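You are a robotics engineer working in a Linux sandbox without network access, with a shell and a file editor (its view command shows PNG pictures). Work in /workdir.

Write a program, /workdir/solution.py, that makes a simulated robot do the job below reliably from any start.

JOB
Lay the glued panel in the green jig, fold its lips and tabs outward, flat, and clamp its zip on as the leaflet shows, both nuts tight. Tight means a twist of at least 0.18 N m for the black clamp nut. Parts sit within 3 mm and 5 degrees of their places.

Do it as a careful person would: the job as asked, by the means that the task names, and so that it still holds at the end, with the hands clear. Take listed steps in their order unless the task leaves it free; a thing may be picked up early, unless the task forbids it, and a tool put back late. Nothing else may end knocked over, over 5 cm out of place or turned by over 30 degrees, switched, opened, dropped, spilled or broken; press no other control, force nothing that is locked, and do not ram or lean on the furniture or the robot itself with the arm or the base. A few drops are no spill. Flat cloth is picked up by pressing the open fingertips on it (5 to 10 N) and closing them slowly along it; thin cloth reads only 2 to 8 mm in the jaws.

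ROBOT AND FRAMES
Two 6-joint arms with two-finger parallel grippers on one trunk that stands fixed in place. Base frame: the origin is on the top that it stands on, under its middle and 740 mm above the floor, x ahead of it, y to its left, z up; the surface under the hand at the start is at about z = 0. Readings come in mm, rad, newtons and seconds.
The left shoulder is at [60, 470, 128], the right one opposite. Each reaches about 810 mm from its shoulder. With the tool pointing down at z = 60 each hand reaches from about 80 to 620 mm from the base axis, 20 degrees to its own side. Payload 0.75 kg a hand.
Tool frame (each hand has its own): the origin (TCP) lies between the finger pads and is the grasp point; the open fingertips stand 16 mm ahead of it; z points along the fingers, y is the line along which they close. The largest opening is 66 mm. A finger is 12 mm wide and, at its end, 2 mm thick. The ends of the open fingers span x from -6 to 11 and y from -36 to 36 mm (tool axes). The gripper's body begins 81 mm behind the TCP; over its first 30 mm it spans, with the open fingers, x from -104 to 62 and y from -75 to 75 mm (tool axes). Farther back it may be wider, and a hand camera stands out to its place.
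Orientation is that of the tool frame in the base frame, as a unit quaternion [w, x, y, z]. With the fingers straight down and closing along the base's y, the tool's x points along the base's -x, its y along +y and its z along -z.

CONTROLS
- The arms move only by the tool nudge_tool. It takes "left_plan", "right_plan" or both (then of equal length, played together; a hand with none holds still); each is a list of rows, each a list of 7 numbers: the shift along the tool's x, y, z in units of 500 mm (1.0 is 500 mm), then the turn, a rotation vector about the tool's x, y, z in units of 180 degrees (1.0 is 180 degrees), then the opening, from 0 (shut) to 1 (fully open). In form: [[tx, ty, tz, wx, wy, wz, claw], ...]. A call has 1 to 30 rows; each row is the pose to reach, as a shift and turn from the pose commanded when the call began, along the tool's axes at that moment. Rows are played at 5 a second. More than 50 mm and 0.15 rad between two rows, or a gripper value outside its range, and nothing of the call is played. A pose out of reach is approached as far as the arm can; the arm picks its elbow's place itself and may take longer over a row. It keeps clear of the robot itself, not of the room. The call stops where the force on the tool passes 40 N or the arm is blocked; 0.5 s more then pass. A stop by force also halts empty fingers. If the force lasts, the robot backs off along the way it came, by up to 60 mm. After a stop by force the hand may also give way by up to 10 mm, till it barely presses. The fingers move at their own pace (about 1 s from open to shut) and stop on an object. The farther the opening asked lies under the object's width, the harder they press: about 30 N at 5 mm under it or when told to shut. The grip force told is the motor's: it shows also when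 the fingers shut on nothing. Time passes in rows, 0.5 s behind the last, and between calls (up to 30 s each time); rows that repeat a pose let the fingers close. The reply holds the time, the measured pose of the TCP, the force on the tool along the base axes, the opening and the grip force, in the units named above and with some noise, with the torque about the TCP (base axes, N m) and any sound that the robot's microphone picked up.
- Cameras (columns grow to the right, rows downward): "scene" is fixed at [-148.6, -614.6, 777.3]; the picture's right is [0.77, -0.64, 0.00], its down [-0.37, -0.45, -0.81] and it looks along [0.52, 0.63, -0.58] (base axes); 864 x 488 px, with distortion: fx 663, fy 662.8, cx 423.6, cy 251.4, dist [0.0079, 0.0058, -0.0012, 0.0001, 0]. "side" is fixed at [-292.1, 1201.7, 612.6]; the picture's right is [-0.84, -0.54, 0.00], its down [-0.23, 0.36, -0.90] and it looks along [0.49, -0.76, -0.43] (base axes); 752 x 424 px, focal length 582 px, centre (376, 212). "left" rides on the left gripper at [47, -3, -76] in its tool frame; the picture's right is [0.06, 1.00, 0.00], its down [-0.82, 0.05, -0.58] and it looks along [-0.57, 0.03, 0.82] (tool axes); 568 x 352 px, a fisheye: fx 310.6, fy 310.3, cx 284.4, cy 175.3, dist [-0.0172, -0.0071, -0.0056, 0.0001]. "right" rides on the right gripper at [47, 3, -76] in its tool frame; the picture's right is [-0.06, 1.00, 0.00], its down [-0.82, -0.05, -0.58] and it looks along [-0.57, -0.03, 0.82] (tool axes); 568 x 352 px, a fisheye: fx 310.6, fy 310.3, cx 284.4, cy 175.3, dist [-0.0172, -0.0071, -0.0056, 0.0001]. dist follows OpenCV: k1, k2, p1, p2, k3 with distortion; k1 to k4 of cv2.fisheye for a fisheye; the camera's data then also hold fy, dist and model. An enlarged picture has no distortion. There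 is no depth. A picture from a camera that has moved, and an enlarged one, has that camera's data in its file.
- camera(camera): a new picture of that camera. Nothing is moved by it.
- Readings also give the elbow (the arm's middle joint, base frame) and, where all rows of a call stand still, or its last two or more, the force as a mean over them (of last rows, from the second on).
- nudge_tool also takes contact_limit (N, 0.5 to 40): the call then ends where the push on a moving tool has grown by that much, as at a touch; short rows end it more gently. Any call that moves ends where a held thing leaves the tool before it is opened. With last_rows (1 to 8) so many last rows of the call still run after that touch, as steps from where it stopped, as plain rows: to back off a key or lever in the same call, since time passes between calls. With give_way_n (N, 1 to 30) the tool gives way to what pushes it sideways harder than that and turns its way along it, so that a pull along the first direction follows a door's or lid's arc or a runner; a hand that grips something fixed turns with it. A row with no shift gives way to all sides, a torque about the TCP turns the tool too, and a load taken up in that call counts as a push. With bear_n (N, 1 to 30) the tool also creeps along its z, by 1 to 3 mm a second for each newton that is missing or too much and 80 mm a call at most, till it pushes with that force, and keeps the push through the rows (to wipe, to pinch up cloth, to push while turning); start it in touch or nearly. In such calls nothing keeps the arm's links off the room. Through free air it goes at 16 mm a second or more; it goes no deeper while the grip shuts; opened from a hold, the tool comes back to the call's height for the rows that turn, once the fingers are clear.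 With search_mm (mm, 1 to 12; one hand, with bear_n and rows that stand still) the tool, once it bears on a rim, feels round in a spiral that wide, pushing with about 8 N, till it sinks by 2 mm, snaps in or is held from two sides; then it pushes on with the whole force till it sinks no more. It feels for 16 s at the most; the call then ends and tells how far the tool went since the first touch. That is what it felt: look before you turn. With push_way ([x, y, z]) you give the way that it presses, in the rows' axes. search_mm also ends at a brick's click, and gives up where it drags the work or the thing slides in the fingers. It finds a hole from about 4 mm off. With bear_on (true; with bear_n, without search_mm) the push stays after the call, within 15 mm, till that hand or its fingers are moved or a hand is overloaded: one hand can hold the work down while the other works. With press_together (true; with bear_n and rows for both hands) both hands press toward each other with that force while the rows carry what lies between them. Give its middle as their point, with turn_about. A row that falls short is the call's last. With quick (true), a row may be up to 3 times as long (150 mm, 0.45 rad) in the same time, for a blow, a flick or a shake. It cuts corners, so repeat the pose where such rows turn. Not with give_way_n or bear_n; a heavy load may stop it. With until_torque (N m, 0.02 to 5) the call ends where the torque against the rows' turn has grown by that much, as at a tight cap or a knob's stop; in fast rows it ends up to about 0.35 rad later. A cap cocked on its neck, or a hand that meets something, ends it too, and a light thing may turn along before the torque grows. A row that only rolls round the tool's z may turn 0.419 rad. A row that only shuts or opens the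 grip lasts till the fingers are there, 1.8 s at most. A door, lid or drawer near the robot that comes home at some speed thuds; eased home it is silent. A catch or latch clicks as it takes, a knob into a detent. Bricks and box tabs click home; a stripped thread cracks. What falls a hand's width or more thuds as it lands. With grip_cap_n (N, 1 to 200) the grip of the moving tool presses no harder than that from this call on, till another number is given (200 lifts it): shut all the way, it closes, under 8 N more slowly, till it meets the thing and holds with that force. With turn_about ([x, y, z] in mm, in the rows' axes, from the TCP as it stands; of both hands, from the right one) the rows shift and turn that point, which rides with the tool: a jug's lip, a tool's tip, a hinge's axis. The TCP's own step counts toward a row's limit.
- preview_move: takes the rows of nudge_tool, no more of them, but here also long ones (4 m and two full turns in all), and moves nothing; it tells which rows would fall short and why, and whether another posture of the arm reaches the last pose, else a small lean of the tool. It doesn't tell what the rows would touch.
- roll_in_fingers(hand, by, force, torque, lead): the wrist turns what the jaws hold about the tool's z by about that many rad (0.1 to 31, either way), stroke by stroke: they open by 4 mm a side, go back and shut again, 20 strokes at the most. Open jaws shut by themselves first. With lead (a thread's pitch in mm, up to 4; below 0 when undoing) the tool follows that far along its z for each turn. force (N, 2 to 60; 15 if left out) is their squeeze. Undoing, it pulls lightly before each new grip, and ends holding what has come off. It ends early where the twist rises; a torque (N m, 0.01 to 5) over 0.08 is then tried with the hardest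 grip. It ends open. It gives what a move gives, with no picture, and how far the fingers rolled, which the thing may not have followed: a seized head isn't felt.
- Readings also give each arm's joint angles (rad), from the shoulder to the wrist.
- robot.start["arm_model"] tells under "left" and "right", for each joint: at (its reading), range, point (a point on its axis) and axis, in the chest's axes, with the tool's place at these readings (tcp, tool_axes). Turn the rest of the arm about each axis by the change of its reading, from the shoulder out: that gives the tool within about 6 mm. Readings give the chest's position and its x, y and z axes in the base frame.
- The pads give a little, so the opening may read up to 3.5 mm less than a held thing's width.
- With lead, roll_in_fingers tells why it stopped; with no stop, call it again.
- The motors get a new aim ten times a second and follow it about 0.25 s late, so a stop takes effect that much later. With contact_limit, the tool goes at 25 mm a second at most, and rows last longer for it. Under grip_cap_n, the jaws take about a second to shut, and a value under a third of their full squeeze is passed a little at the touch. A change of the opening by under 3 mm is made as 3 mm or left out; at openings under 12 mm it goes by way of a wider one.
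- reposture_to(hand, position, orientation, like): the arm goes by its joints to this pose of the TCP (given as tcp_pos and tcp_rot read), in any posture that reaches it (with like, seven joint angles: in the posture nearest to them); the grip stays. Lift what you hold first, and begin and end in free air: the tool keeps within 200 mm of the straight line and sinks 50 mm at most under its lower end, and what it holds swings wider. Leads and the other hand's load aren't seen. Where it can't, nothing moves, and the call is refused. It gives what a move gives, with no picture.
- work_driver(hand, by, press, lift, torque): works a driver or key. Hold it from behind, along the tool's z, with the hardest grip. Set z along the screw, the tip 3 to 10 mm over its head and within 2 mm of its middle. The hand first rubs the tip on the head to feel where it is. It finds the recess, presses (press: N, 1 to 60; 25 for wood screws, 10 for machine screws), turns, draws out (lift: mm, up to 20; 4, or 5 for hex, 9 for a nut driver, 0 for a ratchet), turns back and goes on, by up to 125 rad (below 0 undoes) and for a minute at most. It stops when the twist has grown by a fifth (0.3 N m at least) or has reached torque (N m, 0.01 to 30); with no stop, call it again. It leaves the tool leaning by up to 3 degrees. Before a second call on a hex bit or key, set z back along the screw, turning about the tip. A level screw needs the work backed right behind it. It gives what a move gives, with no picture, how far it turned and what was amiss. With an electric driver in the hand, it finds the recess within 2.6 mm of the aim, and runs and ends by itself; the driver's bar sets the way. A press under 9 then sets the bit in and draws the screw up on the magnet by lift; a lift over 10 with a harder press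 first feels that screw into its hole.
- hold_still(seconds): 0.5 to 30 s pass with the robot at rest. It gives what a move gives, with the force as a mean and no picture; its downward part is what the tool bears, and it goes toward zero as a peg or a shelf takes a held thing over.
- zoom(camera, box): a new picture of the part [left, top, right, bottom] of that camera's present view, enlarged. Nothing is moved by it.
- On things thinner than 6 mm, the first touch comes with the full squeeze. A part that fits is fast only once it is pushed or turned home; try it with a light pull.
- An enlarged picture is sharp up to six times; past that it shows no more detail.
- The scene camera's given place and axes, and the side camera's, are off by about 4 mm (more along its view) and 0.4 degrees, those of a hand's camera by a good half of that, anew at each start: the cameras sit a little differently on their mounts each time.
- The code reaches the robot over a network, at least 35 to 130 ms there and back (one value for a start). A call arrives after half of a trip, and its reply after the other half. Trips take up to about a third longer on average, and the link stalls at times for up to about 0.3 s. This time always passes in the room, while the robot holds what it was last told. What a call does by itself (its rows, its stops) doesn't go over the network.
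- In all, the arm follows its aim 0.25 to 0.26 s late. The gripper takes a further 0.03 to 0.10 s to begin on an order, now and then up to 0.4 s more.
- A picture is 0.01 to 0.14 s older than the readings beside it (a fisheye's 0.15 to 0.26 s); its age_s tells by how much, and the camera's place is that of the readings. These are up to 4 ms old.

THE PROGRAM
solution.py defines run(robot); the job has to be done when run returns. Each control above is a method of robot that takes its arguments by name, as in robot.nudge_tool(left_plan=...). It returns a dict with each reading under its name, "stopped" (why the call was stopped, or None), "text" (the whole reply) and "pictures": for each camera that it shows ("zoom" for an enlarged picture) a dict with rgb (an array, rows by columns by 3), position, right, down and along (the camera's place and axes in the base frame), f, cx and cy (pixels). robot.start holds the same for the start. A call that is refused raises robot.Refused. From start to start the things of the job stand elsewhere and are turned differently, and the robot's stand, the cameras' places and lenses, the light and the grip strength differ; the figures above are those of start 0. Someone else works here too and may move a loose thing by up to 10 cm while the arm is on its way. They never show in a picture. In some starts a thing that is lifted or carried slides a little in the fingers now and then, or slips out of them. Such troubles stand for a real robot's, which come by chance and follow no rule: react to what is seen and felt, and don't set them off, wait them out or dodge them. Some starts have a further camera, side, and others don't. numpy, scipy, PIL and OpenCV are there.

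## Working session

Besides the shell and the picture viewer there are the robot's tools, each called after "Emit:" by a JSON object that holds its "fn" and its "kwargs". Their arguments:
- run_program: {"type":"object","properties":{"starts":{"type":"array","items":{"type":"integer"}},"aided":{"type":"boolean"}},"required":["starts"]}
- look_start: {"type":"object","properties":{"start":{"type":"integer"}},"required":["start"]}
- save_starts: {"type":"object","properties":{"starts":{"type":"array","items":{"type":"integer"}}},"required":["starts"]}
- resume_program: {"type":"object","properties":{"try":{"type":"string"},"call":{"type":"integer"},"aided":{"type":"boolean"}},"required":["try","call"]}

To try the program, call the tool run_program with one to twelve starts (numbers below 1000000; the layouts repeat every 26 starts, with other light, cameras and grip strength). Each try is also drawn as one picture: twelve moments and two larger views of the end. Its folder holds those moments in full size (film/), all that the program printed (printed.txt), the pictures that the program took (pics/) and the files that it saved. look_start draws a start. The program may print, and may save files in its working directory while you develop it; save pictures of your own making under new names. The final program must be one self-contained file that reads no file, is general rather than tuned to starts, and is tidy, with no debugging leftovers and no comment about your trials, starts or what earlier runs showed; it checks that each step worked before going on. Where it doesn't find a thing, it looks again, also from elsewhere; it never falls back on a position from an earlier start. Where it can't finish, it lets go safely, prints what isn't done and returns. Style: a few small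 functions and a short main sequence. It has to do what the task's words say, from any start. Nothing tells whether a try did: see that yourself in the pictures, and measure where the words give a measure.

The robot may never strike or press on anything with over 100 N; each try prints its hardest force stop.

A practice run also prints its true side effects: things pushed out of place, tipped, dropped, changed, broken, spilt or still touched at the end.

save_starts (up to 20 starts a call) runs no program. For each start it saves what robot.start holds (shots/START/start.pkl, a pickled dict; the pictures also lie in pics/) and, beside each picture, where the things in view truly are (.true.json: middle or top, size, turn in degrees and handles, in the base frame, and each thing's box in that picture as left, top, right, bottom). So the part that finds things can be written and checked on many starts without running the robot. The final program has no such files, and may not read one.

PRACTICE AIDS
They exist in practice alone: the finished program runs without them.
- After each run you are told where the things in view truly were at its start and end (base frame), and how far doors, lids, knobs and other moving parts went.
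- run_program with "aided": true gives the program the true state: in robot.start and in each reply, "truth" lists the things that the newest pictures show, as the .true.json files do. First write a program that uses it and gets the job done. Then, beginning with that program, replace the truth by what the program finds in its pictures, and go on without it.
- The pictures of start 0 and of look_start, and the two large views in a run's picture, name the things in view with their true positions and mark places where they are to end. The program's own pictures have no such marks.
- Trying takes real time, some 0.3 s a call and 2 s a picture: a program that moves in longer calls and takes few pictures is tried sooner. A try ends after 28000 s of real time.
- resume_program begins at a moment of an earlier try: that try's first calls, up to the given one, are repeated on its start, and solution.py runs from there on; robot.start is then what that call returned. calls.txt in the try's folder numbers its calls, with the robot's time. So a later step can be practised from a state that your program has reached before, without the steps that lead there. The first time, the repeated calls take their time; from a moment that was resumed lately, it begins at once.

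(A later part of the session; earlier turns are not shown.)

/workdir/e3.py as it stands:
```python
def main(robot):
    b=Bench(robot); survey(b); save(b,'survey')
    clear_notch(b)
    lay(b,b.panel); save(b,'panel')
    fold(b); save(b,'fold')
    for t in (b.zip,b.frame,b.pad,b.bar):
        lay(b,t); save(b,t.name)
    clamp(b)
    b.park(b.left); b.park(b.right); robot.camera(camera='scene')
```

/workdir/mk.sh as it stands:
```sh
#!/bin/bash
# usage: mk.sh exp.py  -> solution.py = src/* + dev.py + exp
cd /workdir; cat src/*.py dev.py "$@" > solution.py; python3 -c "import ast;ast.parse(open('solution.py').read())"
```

```bash
cd /workdir && cat src/g_nuts.py dev.py; cat lg.sh
```

```text
# ---------------------------------------------------------------- the nuts

NUT_OPENING = 38.0
TWIST = .3                                            # N m at the wrist, whose own friction takes about .05
HAND = np.array([(x, side * y, z) for side in (1, -1) for left, right, y, z in      # its outside, open round a nut
                 [(-3, 9, 23, 16), (-10, 16, 29, -2), (-26, 32, 44, -46), (-104, 70, 75, -81), (-104, 70, 25, -81)]
                 for x in np.linspace(left, right, 5)])


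def clear_notch(bench):
    """A nut in the jig's notch would be shut in by the panel.  A corner of the shut fingertips drags it out by its hole."""
    def hook(point, z):
        return shift(*point[:2], z) @ turn('z', yaw_of(notch) - 90) @ turn('y', -35) @ DOWN @ shift(-TIP_X - 4.5, 0, -TIP_Z)

    arm, nut, notch = bench.use(bench.left), bench.nuts[0], bench.jig.pose @ shift(-100)
    for _ in range(5):
        go_to_view(arm, notch, 90, [0])
        picture = arm.take()
        bench.fit_jig(arm, picture, widest=11)
        found = any(recognise(bench, arm, picture, nut, T, .2) for T in sightings(arm, picture, nut, 0, notch[:2, 3], 36))
        show(arm, picture, [bench.jig, nut], 'notch')  #DEV
        nut.known = False
        if not found:
            return
        nut.rests_at(0)
        hole = nut.pose[:3, 3]
        arm.travel(hook(hole, NUT.height + 9), 0)
        arm.settle(hook(hole, NUT.height + 9))
        arm.touch(hook(hole, NUT.height - 3))
        note('drag', st(inv(hook(hole, 15)) @ arm.tool()), (arm.tool() - hook(hole, 15))[:3, 3], truth(arm, nut))  #DEV
        arm.move(hook(hole, NUT.height - 3.5), hook(apply(notch, (-70, 0, 0)), NUT.height - 3.5), pace=4, free=False)
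        note('dragged', arm.force, truth(arm, nut))  #DEV
        arm.move(shift(z=20) @ arm.tool(), pace=8)
    raise Failed("a nut can't be got out of the jig's notch")


def crowding(bench, nut, tool):
    """How close the hand comes to the jig, to the other nut and to the leaflet, whose ends may lie just beside the nut."""
    points = apply(inv(bench.jig.pose) @ tool, HAND)
    x, y, z = points.T
    here, other = [(inv(bench.jig.pose) @ n.pose)[:2, 3] for n in sorted(bench.nuts, key=lambda n: n is not nut)]
    end = np.clip(abs(here[1]) - 40, 165, 260) if here[0] > LEAFLET_FOOT else 260
    gaps = [np.maximum(.8 * (LEAFLET_FOOT + LEAFLET_SLOPE * z - x), abs(y) - end),
            np.maximum([outside_jig(point) for point in points], z - BAR_TOP),
            np.maximum(norm(points[:, :2] - other, axis=1) - 14, z - NUT.height)]
    return sum(np.maximum(25 - gap.min(), 0) ** 2 for gap in gaps) / 20


def choose_nut_grasp(bench, nut, tried):
    """The roomiest way to take the nut.  Its frame is turned so that the fingers close along its x."""
    arm, ahead = bench.use(bench.left), bench.left.azimuth(nut.pose @ DOWN)
    grasps = {lean: grasp_at(NUT, 8 * np.sin(rad(lean)), -90, lean) for lean in range(-30, 21, 10)}
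    poses = {yaw: shift(*nut.pose[:3, 3]) @ turn('z', yaw + 90) for yaw in range(-180, 180, 15)}
    options = [(crowding(bench, nut, poses[yaw] @ grasps[lean]) + abs(wrap(yaw - ahead)) / 150 + abs(lean) / 8
                + 20 * sum(abs(wrap(yaw - other, 180)) < 25 for other in tried), yaw, lean)
               for yaw in poses for lean in grasps]
    for _, yaw, lean in sorted(options):
        if all(arm.reaches(shift(z=z) @ poses[yaw] @ grasps[lean]) for z in (0, 35)):
            note('grasp nut', yaw, lean, _)  #DEV
            nut.put(poses[yaw], [1, 1, .3, .05, .05, .05])
            return arm, grasps[lean], yaw
    raise Failed('a nut lies out of reach')


def put_on_stud(bench, arm, nut, stud):
    """Slip the held nut over the stud, down to where the thread begins, and let go of it."""
    def turned(yaw):
        return lambda z: bench.jig.pose @ stud @ shift(z=z) @ turn('z', yaw) @ inv(nut.local)

    ahead = arm.azimuth(bench.jig.pose @ stud @ DOWN) - yaw_of(bench.jig.pose) + 90
    ways = [turned(ahead + side * yaw) for yaw in range(0, 151, 30) for side in (1, -1)]
    at = next((at for bend in (30, 16) for at in ways if arm.reaches(at(STUD_TOP + 15), bend)), ways[0])
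    for _ in range(3):
        line_up(bench, arm, nut, HANDLING[NUT], at)
        arm.touch(at(STUD_TOP - 9))
        note('lowered', st(inv(bench.jig.pose) @ nut.pose), arm.force, truth(arm, nut))  #DEV
        if (inv(bench.jig.pose) @ nut.pose)[2, 3] < STUD_TOP - 4:
            arm.grip(NUT_OPENING)
            nut.put(bench.jig.pose @ stud @ shift(z=STUD_TOP - 7), [.5, .5, 3, .1, .1, .1])
            return arm.move(around(bench, stud, yaw_of(arm.tool() @ DOWN)), pace=4)
    raise Failed("the nut doesn't go onto its stud")


def around(bench, stud, yaw):
    """The tool on the stud's axis, with the fingertips just above the bar."""
    return shift(*apply(bench.jig.pose @ stud, (0, 0, BAR_TOP + 3.5 + TIP_Z))) @ turn('z', yaw) @ DOWN


def take_hold(bench, arm, stud):
    """Wind the open hand back, centre it on the stud, and shut it on the nut."""
    arm.roll(arm.joints[5] - 2.4)
    arm.settle(around(bench, stud, yaw_of(arm.tool() @ DOWN)), within=1.2)
    arm.grip(0, grip_cap_n=30)
    if not arm.holds(HANDLING[NUT].width):
        raise Failed('there is no nut on the stud')


def is_tight(arm):
    """Turn on in small steps; whether the twist gets high enough and stays so."""
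    twists = []
    while len(twists) < 20:
        arm.roll(.035)
        twists.append(arm.twist)
        if len(twists) > 1 and min(twists[-2:]) > TWIST:
            break
    note('twists', twists)  #DEV
    return min(twists[-2:]) > TWIST


def screw_down(bench, arm, nut, stud):
    """Turn the nut stroke by stroke till it is tight."""
    for _ in range(14):
        take_hold(bench, arm, stud)
        tight = not arm.roll(4.8, until_torque=.12) and is_tight(arm)
        note('stroke', round(arm.joints[5], 2), st(inv(bench.jig.pose @ stud) @ arm.tool())[:3], arm.width, arm.force, arm.twist, tight)  #DEV
        arm.grip(NUT_OPENING, 3)
        if tight:
            bench.stack.append(nut)
            return arm.move(shift(z=30) @ arm.tool(), pace=8)
    raise Failed("the nut doesn't get tight")


def fasten(bench, nut, stud):
    """Fetch a nut, put it on a stud and tighten it."""
    def deliver():
        put_on_stud(bench, arm, nut, stud)
        screw_down(bench, arm, nut, stud)

    tried = []
    for _ in range(10):
        locate(bench, nut)
        arm, grasp, yaw = choose_nut_grasp(bench, nut, tried)
        tried = [] if carry(bench, arm, nut, grasp, deliver) else tried + [yaw]
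        if nut in bench.stack:
            return
    raise Failed("a nut can't be screwed on")


def clamp(bench):
    for nut in bench.nuts:
        locate(bench, nut)
    for nut, y in zip(bench.nuts, (STUD_Y, -STUD_Y)):
        fasten(bench, nut, shift(y=y))


# ---- dev helpers (not in final)
import pickle, json, time, glob
np.set_printoptions(precision=2, suppress=True, linewidth=200)
LOG=open('log.txt','a'); ROBOT=None
def note(*a):
    print(f'[{ROBOT.n}]',*a,file=LOG); LOG.flush()
log=note
def overlay(camera,picture,things,name,sc=2):
    im=cv2.resize(np.clip(picture.rgb[:,:,::-1],0,255).astype(np.uint8),None,fx=sc,fy=sc,interpolation=cv2.INTER_CUBIC)
    for t in things:
        T=inv(camera.eye(picture))@t.pose
        for o in t.model.outlines:
            P=apply(T,o.seen_from(inv(T)[:3,3]))
            for u,v in (picture.project(P[P[:,2]>5])+.5)*sc-.5:
                if abs(u)<5000 and abs(v)<5000: cv2.circle(im,(int(u*16),int(v*16)),16,(255,0,255),-1,cv2.LINE_AA,4)
    if name: cv2.imwrite(name,im)
    return im
def show(camera,picture,things,name): overlay(camera,picture,things,f'{ROBOT.n:03d}_{name}.jpg')
def tpose(t): return shift(t['centre'][0],t['centre'][1],t['foot_top_z'][0])@turn('z',t['yaw']+90)
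def st(T):
    s=to_step(T); return np.r_[s[:3],np.degrees(s[3:])]
TN=dict(panel='glued purse panel',zip='black zip',frame='white stiffener frame',pad='red press pad',bar='press bar',nut='black clamp nut')
def truth(arm,thing):
    ts=[t for t in ROBOT.last.get('truth',[]) if t['name']==TN[thing.name]]
    if not ts: return ''
    t=min(ts,key=lambda t:norm(np.array(t['centre'])-thing.pose[:3,3])); return f"TRUE {t['centre']} y{t['yaw']} t{t.get('tilt')} {t.get('foot_top_z')}"
class Rec:
    """robot proxy: counts calls, keeps the replies"""
    def __init__(s,robot): s.r=robot; s.last=s.first=s.start=robot.start; s.Refused=robot.Refused; s.n=0; s.calls=[]; s.truth={t["name"]:t for t in robot.start.get("truth",[])}
    def __getattr__(s,k):
        f=getattr(s.r,k)
        def g(**kw):
            r=f(**kw); s.n+=1; s.calls.append((k,kw,r)); s.last=r
            for t in r.get('truth',[]): s.truth[t['name']]=t
            return r
        return g
    def dump(s): pickle.dump(dict(start=s.start,calls=s.calls),open('rec.pkl','wb'))
def run(robot):
    global ROBOT
    ROBOT=robot=Rec(robot)
    global print
    import builtins,traceback
    print=lambda *a,**k: builtins.print(*a,**k) if 'file' in k else None
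    try: main(robot)
    except Exception as e: note(traceback.format_exc()); builtins.print('FAILED',repr(e))
    finally: robot.dump()
def parts(b): return [b.belief]+b.belief.parts
def save(b,tag=''):
    S=[]
    for o in parts(b):
        S.append({k:v for k,v in o.__dict__.items() if isinstance(v,(np.ndarray,float,int,bool,np.floating,np.bool_))})
        S[-1]['_holder']=getattr(getattr(o,'holder',None),'name',None)
    pickle.dump(dict(S=S,start=ROBOT.first,n=ROBOT.n,truth=ROBOT.truth,stack=[parts(b).index(t) for t in b.stack],extra={k:v for k,v in b.__dict__.items() if k=='rests'}),open(f'ck_{ROBOT.n}.pkl','wb')); note('checkpoint',tag)
def resume(robot,run,call):
    D=pickle.load(open(f'/workdir/runs/{run}/ck_{call}.pkl','rb')); now=robot.start; robot.start=robot.first=D['start']; robot.n=D['n']; robot.truth=D['truth']
    b=Bench(robot)
    for o,S in zip(parts(b),D['S']):
        h=S.pop('_holder'); o.__dict__.update(S)
        if isinstance(o,Thing): o.holder=getattr(b,h) if h else None
    b.stack=[parts(b)[k] for k in D['stack']]; b.__dict__.update(D['extra'])
    if 'left_tcp_rot' in now: b.left.read(now); b.right.read(now)
    return b
def snap(robot,cam,name,box=None):
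    r=robot.zoom(camera=cam,box=box)['pictures']['zoom'] if box else robot.camera(camera=cam)['pictures'][cam]
    cv2.imwrite(f'{robot.n:03d}_{name}.jpg',np.asarray(r['rgb'])[:,:,::-1])
def zoom_on(robot,cam,P,half,name):
    pic=Picture(robot.start['pictures'][cam]); T=inv(pic.told); u,v=pic.project(apply(T,np.array(P,float))); r=half*pic.lens['f']/apply(T,np.array(P,float))[2]
    W,H=pic.size; snap(robot,cam,name,[int(max(u-r,0)),int(max(v-r*.6,0)),int(min(u+r,W)),int(min(v+r*.6,H))])
def lips(robot): return [t['now'] for k,t in sorted(robot.truth.items()) if 'now' in t]
#!/bin/bash
# lg.sh run_start [pattern]
grep -hE "${2:-grasp |down|grip|lifted|in hand|trouble|lowered|released|seated|dipped|pushed|checkpoint|aslant}" /workdir/runs/$1*/log.txt | sed -E 's/ +/ /g; s/\[ /[/g; s/\.0([],])/\1/g' | cut -c1-${3:-200}
```

Emit:
{"fn": "resume_program", "kwargs": {"try": "048_start8", "call": 22, "aided": true}}

```text
start 8: the program ran to its end; ended at 123 s after 35 calls; force stops 0; side effects: none; picture: runs/049_start8/film.png
truly, at the start (base frame, mm): glued purse panel middle [287.0, 515.0, 15.0], turned -101.0 degrees; black zip middle [397.0, -34.0, 17.0], turned -19.0 degrees; white stiffener frame middle [375.0, -96.0, 15.0], turned -19.0 degrees; red press pad middle [438.0, 215.0, 17.0], turned -90.0 degrees; press bar middle [502.0, 215.0, 18.0], turned -90.0 degrees; black clamp nut middle [479.0, 526.0, 8.0], turned 110.0 degrees; black clamp nut middle [248.0, 236.0, 8.0], turned -157.0 degrees; letter m type middle [442.0, -433.0, 20.0], turned -90.0 degrees; letter r type middle [388.0, -411.0, 20.0], turned 90.0 degrees; type board middle [415.0, -455.0, 5.0], turned -90.0 degrees; letter t type middle [442.0, -389.0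, 20.0], turned -90.0 degrees; letter e type middle [388.0, -367.0, 20.0], turned -90.0 degrees; leaflet middle [609.0, -455.0, 133.0], turned -90.0 degrees; slotted plate middle [370.0, -265.0, 17.0], turned 0.0 degrees; upper window lip middle [324.0, 508.0, 19.0], turned to 68.0 degrees (shut 0.0, open 110.0); lower window lip middle [311.0, 511.0, 19.0], turned to 68.0 degrees (shut 0.0, open 110.0)
truly, at the end (base frame, mm): glued purse panel middle [287.0, 515.0, 15.0], turned -101.0 degrees; black zip middle [397.0, -34.0, 17.0], turned -19.0 degrees; white stiffener frame middle [375.0, -96.0, 15.0], turned -19.0 degrees; red press pad middle [438.0, 215.0, 17.0], turned -90.0 degrees; press bar middle [502.0, 215.0, 18.0], turned -90.0 degrees; black clamp nut middle [479.0, 526.0, 8.0], turned 110.0 degrees; black clamp nut middle [169.0, 214.0, 8.0], turned -140.0 degrees; letter r type middle [388.0, -411.0, 20.0], turned 90.0 degrees; letter e type middle [388.0, -367.0, 20.0], turned -90.0 degrees; type board middle [415.0, -455.0, 5.0], turned -90.0 degrees; letter m type middle [442.0, -433.0, 20.0], turned -90.0 degrees; letter t type middle [442.0, -389.0, 20.0], turned -90.0 degrees; bar rest middle [470.0, 215.0, 7.0], turned -90.0 degrees; slotted plate middle [370.0, -265.0, 17.0], turned 0.0 degrees; plate rest middle [370.0, -265.0, 7.0], turned -90.0 degrees; lower window lip middle [311.0, 511.0, 19.0], turned to 68.0 degrees (shut 0.0, open 110.0)
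truly, parts that move: upper window lip turns from 0 (shut) to 110 (open) degrees: 68 at the start, 68 to 68 on the way, 68 at the end; lower window lip turns from 0 (shut) to 110 (open) degrees: 68 at the start, 68 to 68 on the way, 68 at the end
```

```bash
cd /workdir && cat runs/049_start8/log.txt | cut -c1-200; ./mk.sh e3.py
```

```text
[25] jig 0.5 116/186 e35/57 s-0.06
[25] recognise nut left 0.1 19/24 e7/12 s-0.03 True [248.49 235.95  -1.76   0.     0.     0.  ]
[31]   touch 3.5 2.7 [-0.1  0.4  4.4]
[32]   touch 7.0 5.9 [ 1.2 -0.5  5.2]
[33]   touch 10.5 8.4 [3.1 0.3 5.5]
[34]   touch 14.0 10.1 [1.1 0.3 8.7]
[35] drag [-0.17  0.99  1.57 -0.19 -0.32 -0.17] [ 0.99 -1.04 -1.19] TRUE [249.0, 236.0, 8.0] y-157.0 t0 [0.0, 15.0]
[36] dragged [ 3.7 -7.2 -2.8] TRUE [235.0, 235.0, 8.0] y-149.0 t0 [0.0, 15.0]
[39] jig 0.9 120/185 e34/56 s-0.13
[39] recognise nut left 0.0 15/24 e6/12 s-0.02 True [234.82 234.47  -1.16   0.    -0.     0.  ]
[47]   touch 3.5 3.1 [ 2.1 -0.6  5.6]
[48]   touch 7.0 7.3 [ 2.5 -0.7  5.1]
[49]   touch 10.5 10.7 [2.4 0.1 6.1]
[50]   touch 12.2 10.9 [-3.6 -1.4  8.6]
[51]   touch 13.6 11.0 [-5.8  1.6 13.8]
[52]   touch 15.0 11.0 [-4.5  1.8 14.3]
[53] drag [-1.13  1.47  2.59 -0.17 -0.7   0.25] [ 1.47 -2.41 -1.47] TRUE [236.0, 233.0, 8.0] y-149.0 t0 [0.0, 15.0]
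[54] dragged [ 6.1 -5.2  1.4] TRUE [169.0, 213.0, 9.0] y-141.0 t10 [-2.0, 19.0]
[57] jig 0.2 128/186 e37/56 s-0.06
[57] recognise nut left 0.3 4/24 e1/12 s-0.01 False [250.27 246.49   0.     0.     0.    -0.  ]
```

Emit:
{"fn": "run_program", "kwargs": {"starts": [1,0,8], "aided": true}}

```text
start 1: the program ran to its end; ended at 737 s after 419 calls; force stops 0; side effects: none; picture: runs/050_start1/film.png
truly, at the start (base frame, mm): glued purse panel middle [335.0, 416.0, 15.0], turned -88.0 degrees; black zip middle [317.0, -147.0, 17.0], turned 34.0 degrees; white stiffener frame middle [354.0, -202.0, 15.0], turned 34.0 degrees; red press pad middle [439.0, 149.0, 17.0], turned -91.0 degrees; press bar middle [503.0, 148.0, 18.0], turned -91.0 degrees; black clamp nut middle [133.0, 341.0, 8.0], turned 90.0 degrees; black clamp nut middle [582.0, 373.0, 8.0], turned -56.0 degrees; letter e type middle [388.0, -467.0, 20.0], turned -90.0 degrees; letter r type middle [388.0, -511.0, 20.0], turned 90.0 degrees; letter t type middle [442.0, -489.0, 20.0], turned -90.0 degrees; letter m type middle [442.0, -533.0, 20.0], turned -90.0 degrees; slotted plate middle [370.0, -365.0, 17.0], turned 0.0 degrees; type board middle [415.0, -555.0, 5.0], turned -90.0 degrees; plate rest middle [370.0, -365.0, 7.0], turned -90.0 degrees; leaflet middle [609.0, -555.0, 133.0], turned -90.0 degrees; lower window lip middle [359.0, 416.0, 19.0], turned to 68.0 degrees (shut 0.0, open 110.0)
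truly, at the end (base frame, mm): glued purse panel middle [305.0, 115.0, 21.0], turned -90.0 degrees; black zip middle [335.0, 115.0, 25.0], turned -90.0 degrees; white stiffener frame middle [336.0, 116.0, 24.0], turned -89.0 degrees; red press pad middle [335.0, 115.0, 28.0], turned -90.0 degrees; press bar middle [335.0, 114.0, 36.0], turned -90.0 degrees; black clamp nut middle [336.0, 250.0, 47.0], turned 83.0 degrees; black clamp nut middle [335.0, -20.0, 47.0], turned 173.0 degrees; letter e type middle [388.0, -467.0, 20.0], turned -90.0 degrees; letter r type middle [388.0, -511.0, 20.0], turned 90.0 degrees; panel rest middle [335.0, 416.0, 7.0], turned -88.0 degrees; slotted plate middle [370.0, -365.0, 17.0], turned 0.0 degrees; plate rest middle [370.0, -365.0, 7.0], turned -90.0 degrees; letter t type middle [442.0, -489.0, 20.0], turned -90.0 degrees; letter m type middle [442.0, -533.0, 20.0], turned -90.0 degrees; type board middle [415.0, -555.0, 5.0], turned -90.0 degrees; leaflet middle [609.0, -555.0, 133.0], turned -90.0 degrees
truly, parts that move: lower window lip turns from 0 (shut) to 110 (open) degrees: 68 at the start, -0 to 68 on the way, -0 at the end; upper window lip turns from 0 (shut) to 110 (open) degrees: 68 at the start, -0 to 68 on the way, -0 at the end; second end tab turns from 0 (shut) to 110 (open) degrees: 68 at the start, -0 to 68 on the way, -0 at the end; first end tab turns from 0 (shut) to 110 (open) degrees: 68 at the start, -0 to 68 on the way, -0 at the end

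start 0: the program ran to its end; ended at 728 s after 404 calls; force stops 0; side effects: none; picture: runs/050_start0/film.png
truly, at the start (base frame, mm): glued purse panel middle [341.0, 488.0, 15.0], turned -89.0 degrees; black zip middle [383.0, -82.0, 17.0], turned -19.0 degrees; white stiffener frame middle [362.0, -144.0, 15.0], turned -19.0 degrees; red press pad middle [438.0, 169.0, 17.0], turned -92.0 degrees; press bar middle [502.0, 168.0, 18.0], turned -92.0 degrees; black clamp nut middle [187.0, 311.0, 8.0], turned 86.0 degrees; black clamp nut middle [575.0, 447.0, 8.0], turned 150.0 degrees; letter r type middle [388.0, -461.0, 20.0], turned 90.0 degrees; letter m type middle [442.0, -483.0, 20.0], turned -90.0 degrees; letter e type middle [388.0, -417.0, 20.0], turned -90.0 degrees; letter t type middle [442.0, -439.0, 20.0], turned -90.0 degrees; type board middle [415.0, -505.0, 5.0], turned -90.0 degrees; leaflet middle [609.0, -505.0, 133.0], turned -90.0 degrees; slotted plate middle [370.0, -315.0, 17.0], turned 0.0 degrees; plate rest middle [370.0, -315.0, 7.0], turned -90.0 degrees; lower window lip middle [365.0, 489.0, 19.0], turned to 68.0 degrees (shut 0.0, open 110.0)
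truly, at the end (base frame, mm): glued purse panel middle [306.0, 166.0, 21.0], turned -90.0 degrees; black zip middle [336.0, 166.0, 25.0], turned -90.0 degrees; white stiffener frame middle [336.0, 166.0, 24.0], turned -90.0 degrees; red press pad middle [335.0, 166.0, 28.0], turned -90.0 degrees; press bar middle [335.0, 164.0, 36.0], turned -90.0 degrees; black clamp nut middle [336.0, 300.0, 47.0], turned -29.0 degrees; black clamp nut middle [336.0, 30.0, 47.0], turned -57.0 degrees; letter r type middle [388.0, -461.0, 20.0], turned 90.0 degrees; panel rest middle [341.0, 488.0, 7.0], turned -89.0 degrees; letter e type middle [388.0, -417.0, 20.0], turned -90.0 degrees; type board middle [415.0, -505.0, 5.0], turned -90.0 degrees; letter m type middle [442.0, -483.0, 20.0], turned -90.0 degrees; letter t type middle [442.0, -439.0, 20.0], turned -90.0 degrees; slotted plate middle [370.0, -315.0, 17.0], turned 0.0 degrees; plate rest middle [370.0, -315.0, 7.0], turned -90.0 degrees; leaflet middle [609.0, -505.0, 133.0], turned -90.0 degrees
truly, parts that move: lower window lip turns from 0 (shut) to 110 (open) degrees: 68 at the start, -0 to 68 on the way, -0 at the end; upper window lip turns from 0 (shut) to 110 (open) degrees: 68 at the start, 0 to 68 on the way, -0 at the end; second end tab turns from 0 (shut) to 110 (open) degrees: 68 at the start, -0 to 68 on the way, 0 at the end; first end tab turns from 0 (shut) to 110 (open) degrees: 68 at the start, -0 to 68 on the way, -0 at the end

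start 8: the program ran to its end; ended at 817 s after 449 calls; force stops 0; side effects: none; picture: runs/050_start8/film.png
truly, at the start (base frame, mm): glued purse panel middle [287.0, 515.0, 15.0], turned -101.0 degrees; black zip middle [397.0, -34.0, 17.0], turned -19.0 degrees; white stiffener frame middle [375.0, -96.0, 15.0], turned -19.0 degrees; red press pad middle [438.0, 215.0, 17.0], turned -90.0 degrees; press bar middle [502.0, 215.0, 18.0], turned -90.0 degrees; black clamp nut middle [479.0, 526.0, 8.0], turned 110.0 degrees; black clamp nut middle [248.0, 236.0, 8.0], turned -157.0 degrees; letter m type middle [442.0, -433.0, 20.0], turned -90.0 degrees; letter r type middle [388.0, -411.0, 20.0], turned 90.0 degrees; type board middle [415.0, -455.0, 5.0], turned -90.0 degrees; letter t type middle [442.0, -389.0, 20.0], turned -90.0 degrees; letter e type middle [388.0, -367.0, 20.0], turned -90.0 degrees; leaflet middle [609.0, -455.0, 133.0], turned -90.0 degrees; slotted plate middle [370.0, -265.0, 17.0], turned 0.0 degrees; upper window lip middle [324.0, 508.0, 19.0], turned to 68.0 degrees (shut 0.0, open 110.0); lower window lip middle [311.0, 511.0, 19.0], turned to 68.0 degrees (shut 0.0, open 110.0)
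truly, at the end (base frame, mm): glued purse panel middle [304.0, 214.0, 21.0], turned -90.0 degrees; black zip middle [336.0, 215.0, 25.0], turned -90.0 degrees; white stiffener frame middle [337.0, 214.0, 24.0], turned -90.0 degrees; red press pad middle [335.0, 216.0, 28.0], turned -90.0 degrees; press bar middle [336.0, 215.0, 36.0], turned -90.0 degrees; black clamp nut middle [335.0, 80.0, 47.0], turned -15.0 degrees; black clamp nut middle [335.0, 350.0, 47.0], turned -176.0 degrees; panel rest middle [287.0, 515.0, 7.0], turned -101.0 degrees; letter r type middle [388.0, -411.0, 20.0], turned 90.0 degrees; letter e type middle [388.0, -367.0, 20.0], turned -90.0 degrees; type board middle [415.0, -455.0, 5.0], turned -90.0 degrees; letter m type middle [442.0, -433.0, 20.0], turned -90.0 degrees; letter t type middle [442.0, -389.0, 20.0], turned -90.0 degrees; slotted plate middle [370.0, -265.0, 17.0], turned 0.0 degrees; plate rest middle [370.0, -265.0, 7.0], turned -90.0 degrees; lower window lip middle [327.0, 214.0, 22.0], turned to -0.0 degrees (shut 0.0, open 110.0)
truly, parts that move: upper window lip turns from 0 (shut) to 110 (open) degrees: 68 at the start, -0 to 68 on the way, -0 at the end; lower window lip turns from 0 (shut) to 110 (open) degrees: 68 at the start, -0 to 68 on the way, -0 at the end; second end tab turns from 0 (shut) to 110 (open) degrees: 68 at the start, -0 to 68 on the way, 0 at the end; first end tab turns from 0 (shut) to 110 (open) degrees: 68 at the start, -0 to 68 on the way, -0 at the end
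```

View /workdir/runs/050_start8/film.png

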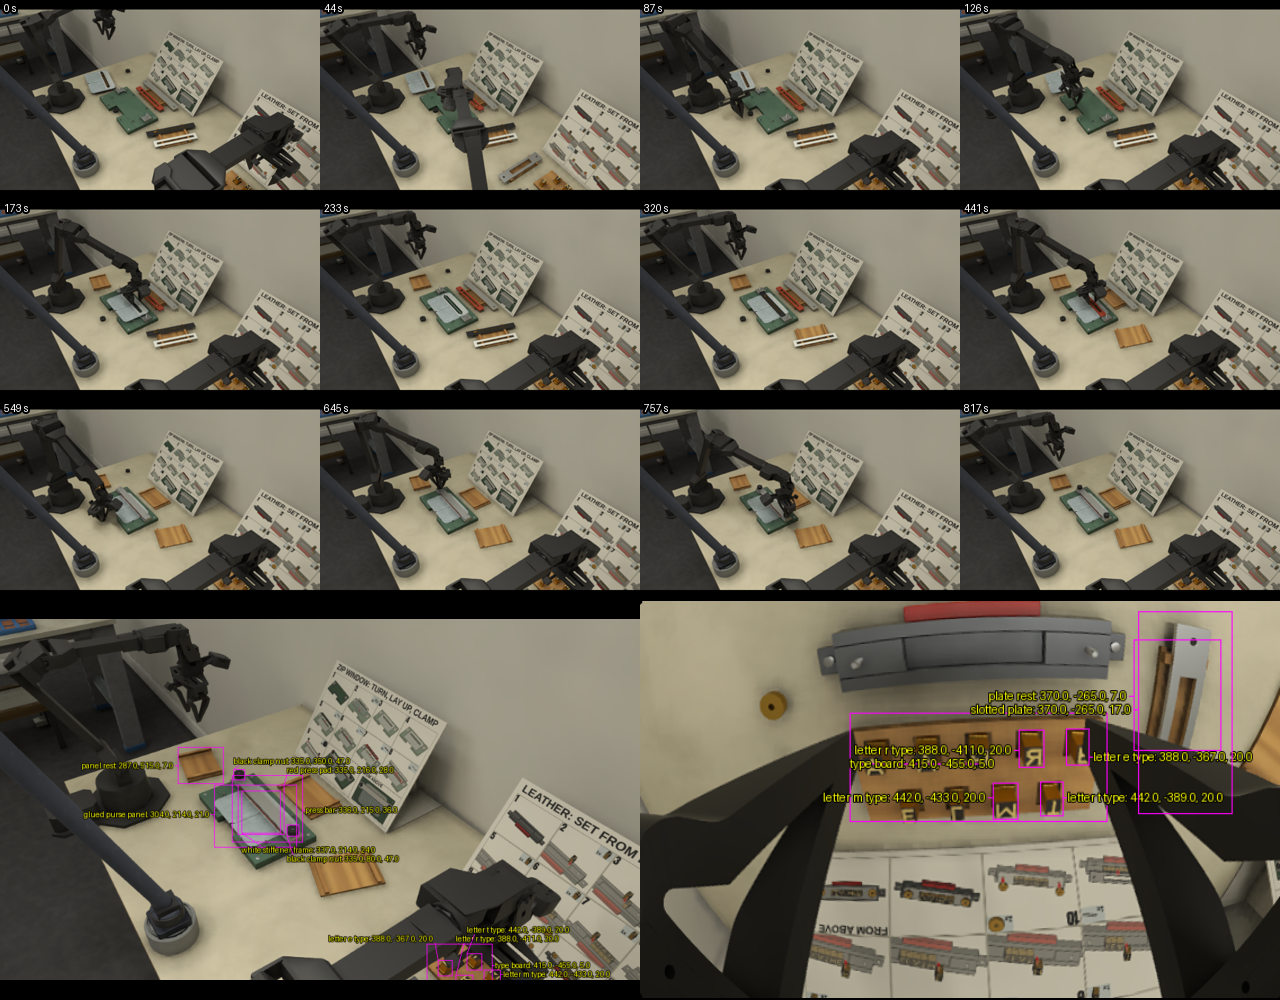

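```bash
cd /workdir && mkdir -p bak && cp -r src bak/src_050; for s in 1 0 8; do echo == $s; ./lg.sh 050_start$s 'trouble|seated|twists|grasp ' 170; done
```

```text
== 1
[30] grasp panel left 0 -90 0 30
[32] pregrasp 2.6 60/63 e14/14 s0.02 [335.02 412.06 14.05 0.03 0.02 1.89]
[71] seated? panel [-0.05 -0.08 0.26 -0.07 -0.38 -0.3 ] TRUE [305, 115, 21] y-90.0 t0 [20, 21]
[90] grasp zip right -45 -90 10 30
[92] pregrasp 0.6 68/69 e12/12 s-0.02 [316.61 -150.77 13.93 0.01 -0. 123.65]
[124] seated? zip [-0.23 -2.49 -0.33 -0.02 1.15 0.09] TRUE [335, 114, 25] y-90.0 t0 [23, 28]
[128] grasp frame right 45 90 10 30
[130] pregrasp 1.5 107/107 e16/16 s0.06 [352.76 -205.64 13.99 0.01 -0.01 -56.43]
[168] seated? frame [0.11 0.98 -0.7 -0.01 3.07 0.49] TRUE [336, 116, 24] y-89.0 t0 [24, 25]
[172] grasp pad left 0 -90 0 30
[174] pregrasp 0.4 89/89 e12/12 s-0.11 [439.48 145.65 13.93 -0. -0. -0.94]
[215] seated? pad [-0.25 0.81 -1.35 -0.06 0.25 -0.27] TRUE [335, 116, 28] y-90.0 t0 [25, 31]
[219] grasp bar left 0 -90 0 30
[221] pregrasp 0.6 118/118 e20/20 s-0.09 [503.6 144.19 13.93 0.03 -0.04 -0.97]
[255] seated? bar [-0.66 -0.86 -0.58 0.19 -1.13 0.21] TRUE [335, 114, 36] y-90.0 t0 [32, 40]
[265] grasp nut -60 0 0.005559565898421018
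[267] pregrasp 0.7 23/24 e12/12 s-0.17 [133.24 337.31 -0.06 -0. -0. 30. ]
[332] twists [0.11, 0.3, 0.4, 0.39]
[336] grasp nut 105 20 8.185349746590163
[338] pregrasp 1.7 24/24 e12/12 s0.12 [581.38 370. 0.03 0. 0. -165. ]
[415] twists [0.26, 0.29, 0.3, 0.33, 0.38]
== 0
[29] grasp panel left 0 -90 0 30
[31] pregrasp 1.3 64/67 e15/15 s-0.08 [338.33 488.31 13.98 0.02 -0.01 0.68]
[64] seated? panel [-0.46 0.05 0.29 -0.11 -0.35 0.17] TRUE [305, 165, 21] y-90.0 t0 [20, 21]
[85] grasp zip left 15 90 20 30
[89] pregrasp 0.4 88/89 e12/12 s0.07 [380.55 -82.35 13.98 0.01 0.01 71.05]
[122] seated? zip [0.38 -0.03 -0.18 -0.06 1.37 -0.11] TRUE [336, 166, 25] y-90.0 t0 [23, 28]
[126] grasp frame right -45 -90 25 30
[128] pregrasp 0.5 112/112 e16/16 s-0.03 [359.57 -144.81 13.94 0.01 -0. 71.11]
[159] seated? frame [0.15 1.06 -0.72 -0.02 3.46 0.01] TRUE [336, 166, 24] y-90.0 t0 [24, 25]
[163] grasp pad left 0 -90 0 30
[165] pregrasp 0.8 81/89 e12/12 s-0.05 [435.87 170.09 13.95 0. -0. -1.61]
[200] seated? pad [-0.86 -0.03 -0.3 -0.07 0.74 -0.26] TRUE [335, 166, 28] y-90.0 t0 [25, 31]
[204] grasp bar left 0 -90 0 30
[206] pregrasp 1.5 116/118 e20/20 s-0.09 [499.73 168.01 13.91 0. -0.02 -1.62]
[238] seated? bar [-0.3 -1.05 -0.68 0.13 -0.87 0.16] TRUE [335, 164, 36] y-90.0 t0 [32, 40]
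[248] grasp nut 0 0 1.0623084903914837
[250] pregrasp 0.3 17/24 e10/12 s-0.11 [185.04 310.84 -0.04 -0. -0. 90. ]
[322] twists [0.16, 0.19, 0.22, 0.25, 0.25, 0.39, 0.42]
[326] grasp nut 120 20 5.848496423873248
[328] pregrasp 1.3 24/24 e12/12 s-0.01 [571.58 447.25 -0.01 0. 0. -150. ]
[400] twists [0.21, 0.38, 0.34]
== 8
[64] grasp panel left 0 -90 0 30
[66] pregrasp 0.4 64/65 e14/14 s-0.05 [287.48 515.88 14. -0. -0.03 -10.7 ]
[100] seated? panel [-0.19 -0.15 0.32 -0.06 -0.29 -0.27] TRUE [305, 215, 21] y-90.0 t0 [20, 21]
[125] grasp zip left 30 90 5 30
[129] pregrasp 1.7 77/77 e12/12 s-0.12 [396.45 -33.32 13.92 0.01 -0.01 70.9 ]
[167] seated? zip [-0.54 0.04 -0.51 0.1 0.81 0.03] TRUE [335, 215, 25] y-90.0 t0 [23, 28]
[171] grasp frame left 45 90 15 30
[175] pregrasp 1.9 108/109 e15/16 s-0.15 [374.97 -93.58 13.94 -0. -0.02 70.65]
[207] seated? frame [1.13 -1.02 -0.73 0.01 2.95 -0.04] TRUE [336, 214, 24] y-90.0 t0 [24, 25]
[211] grasp pad left 0 -90 0 30
[213] pregrasp 0.4 90/90 e12/12 s0.05 [437.91 215.53 13.96 0. -0.01 0.01]
[245] seated? pad [-0.03 1.05 -1.34 -0. 0.2 -0.11] TRUE [335, 216, 28] y-90.0 t0 [25, 31]
[249] grasp bar left 0 -90 0 30
[251] pregrasp 1.1 117/120 e20/20 s-0.10 [501.94 215.54 13.96 -0.01 -0.01 -0.03]
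[284] seated? bar [0.44 0.16 -0.75 0.1 -0.69 0.11] TRUE [336, 215, 36] y-90.0 t0 [32, 40]
[294] grasp nut -60 0 0.1009997856579713
[296] pregrasp 0.4 23/24 e12/12 s-0.13 [168.58 215.39 -0.04 -0. 0. 30. ]
[364] twists [0.18, 0.34, 0.39]
[368] grasp nut 45 0 0.2487809859993854
[370] pregrasp 0.1 21/24 e11/12 s-0.05 [479.44 526.8 -0.02 -0. -0. 135. ]
[445] twists [0.19, 0.26, 0.25, 0.25, 0.32, 0.3, 0.34, 0.37]
```

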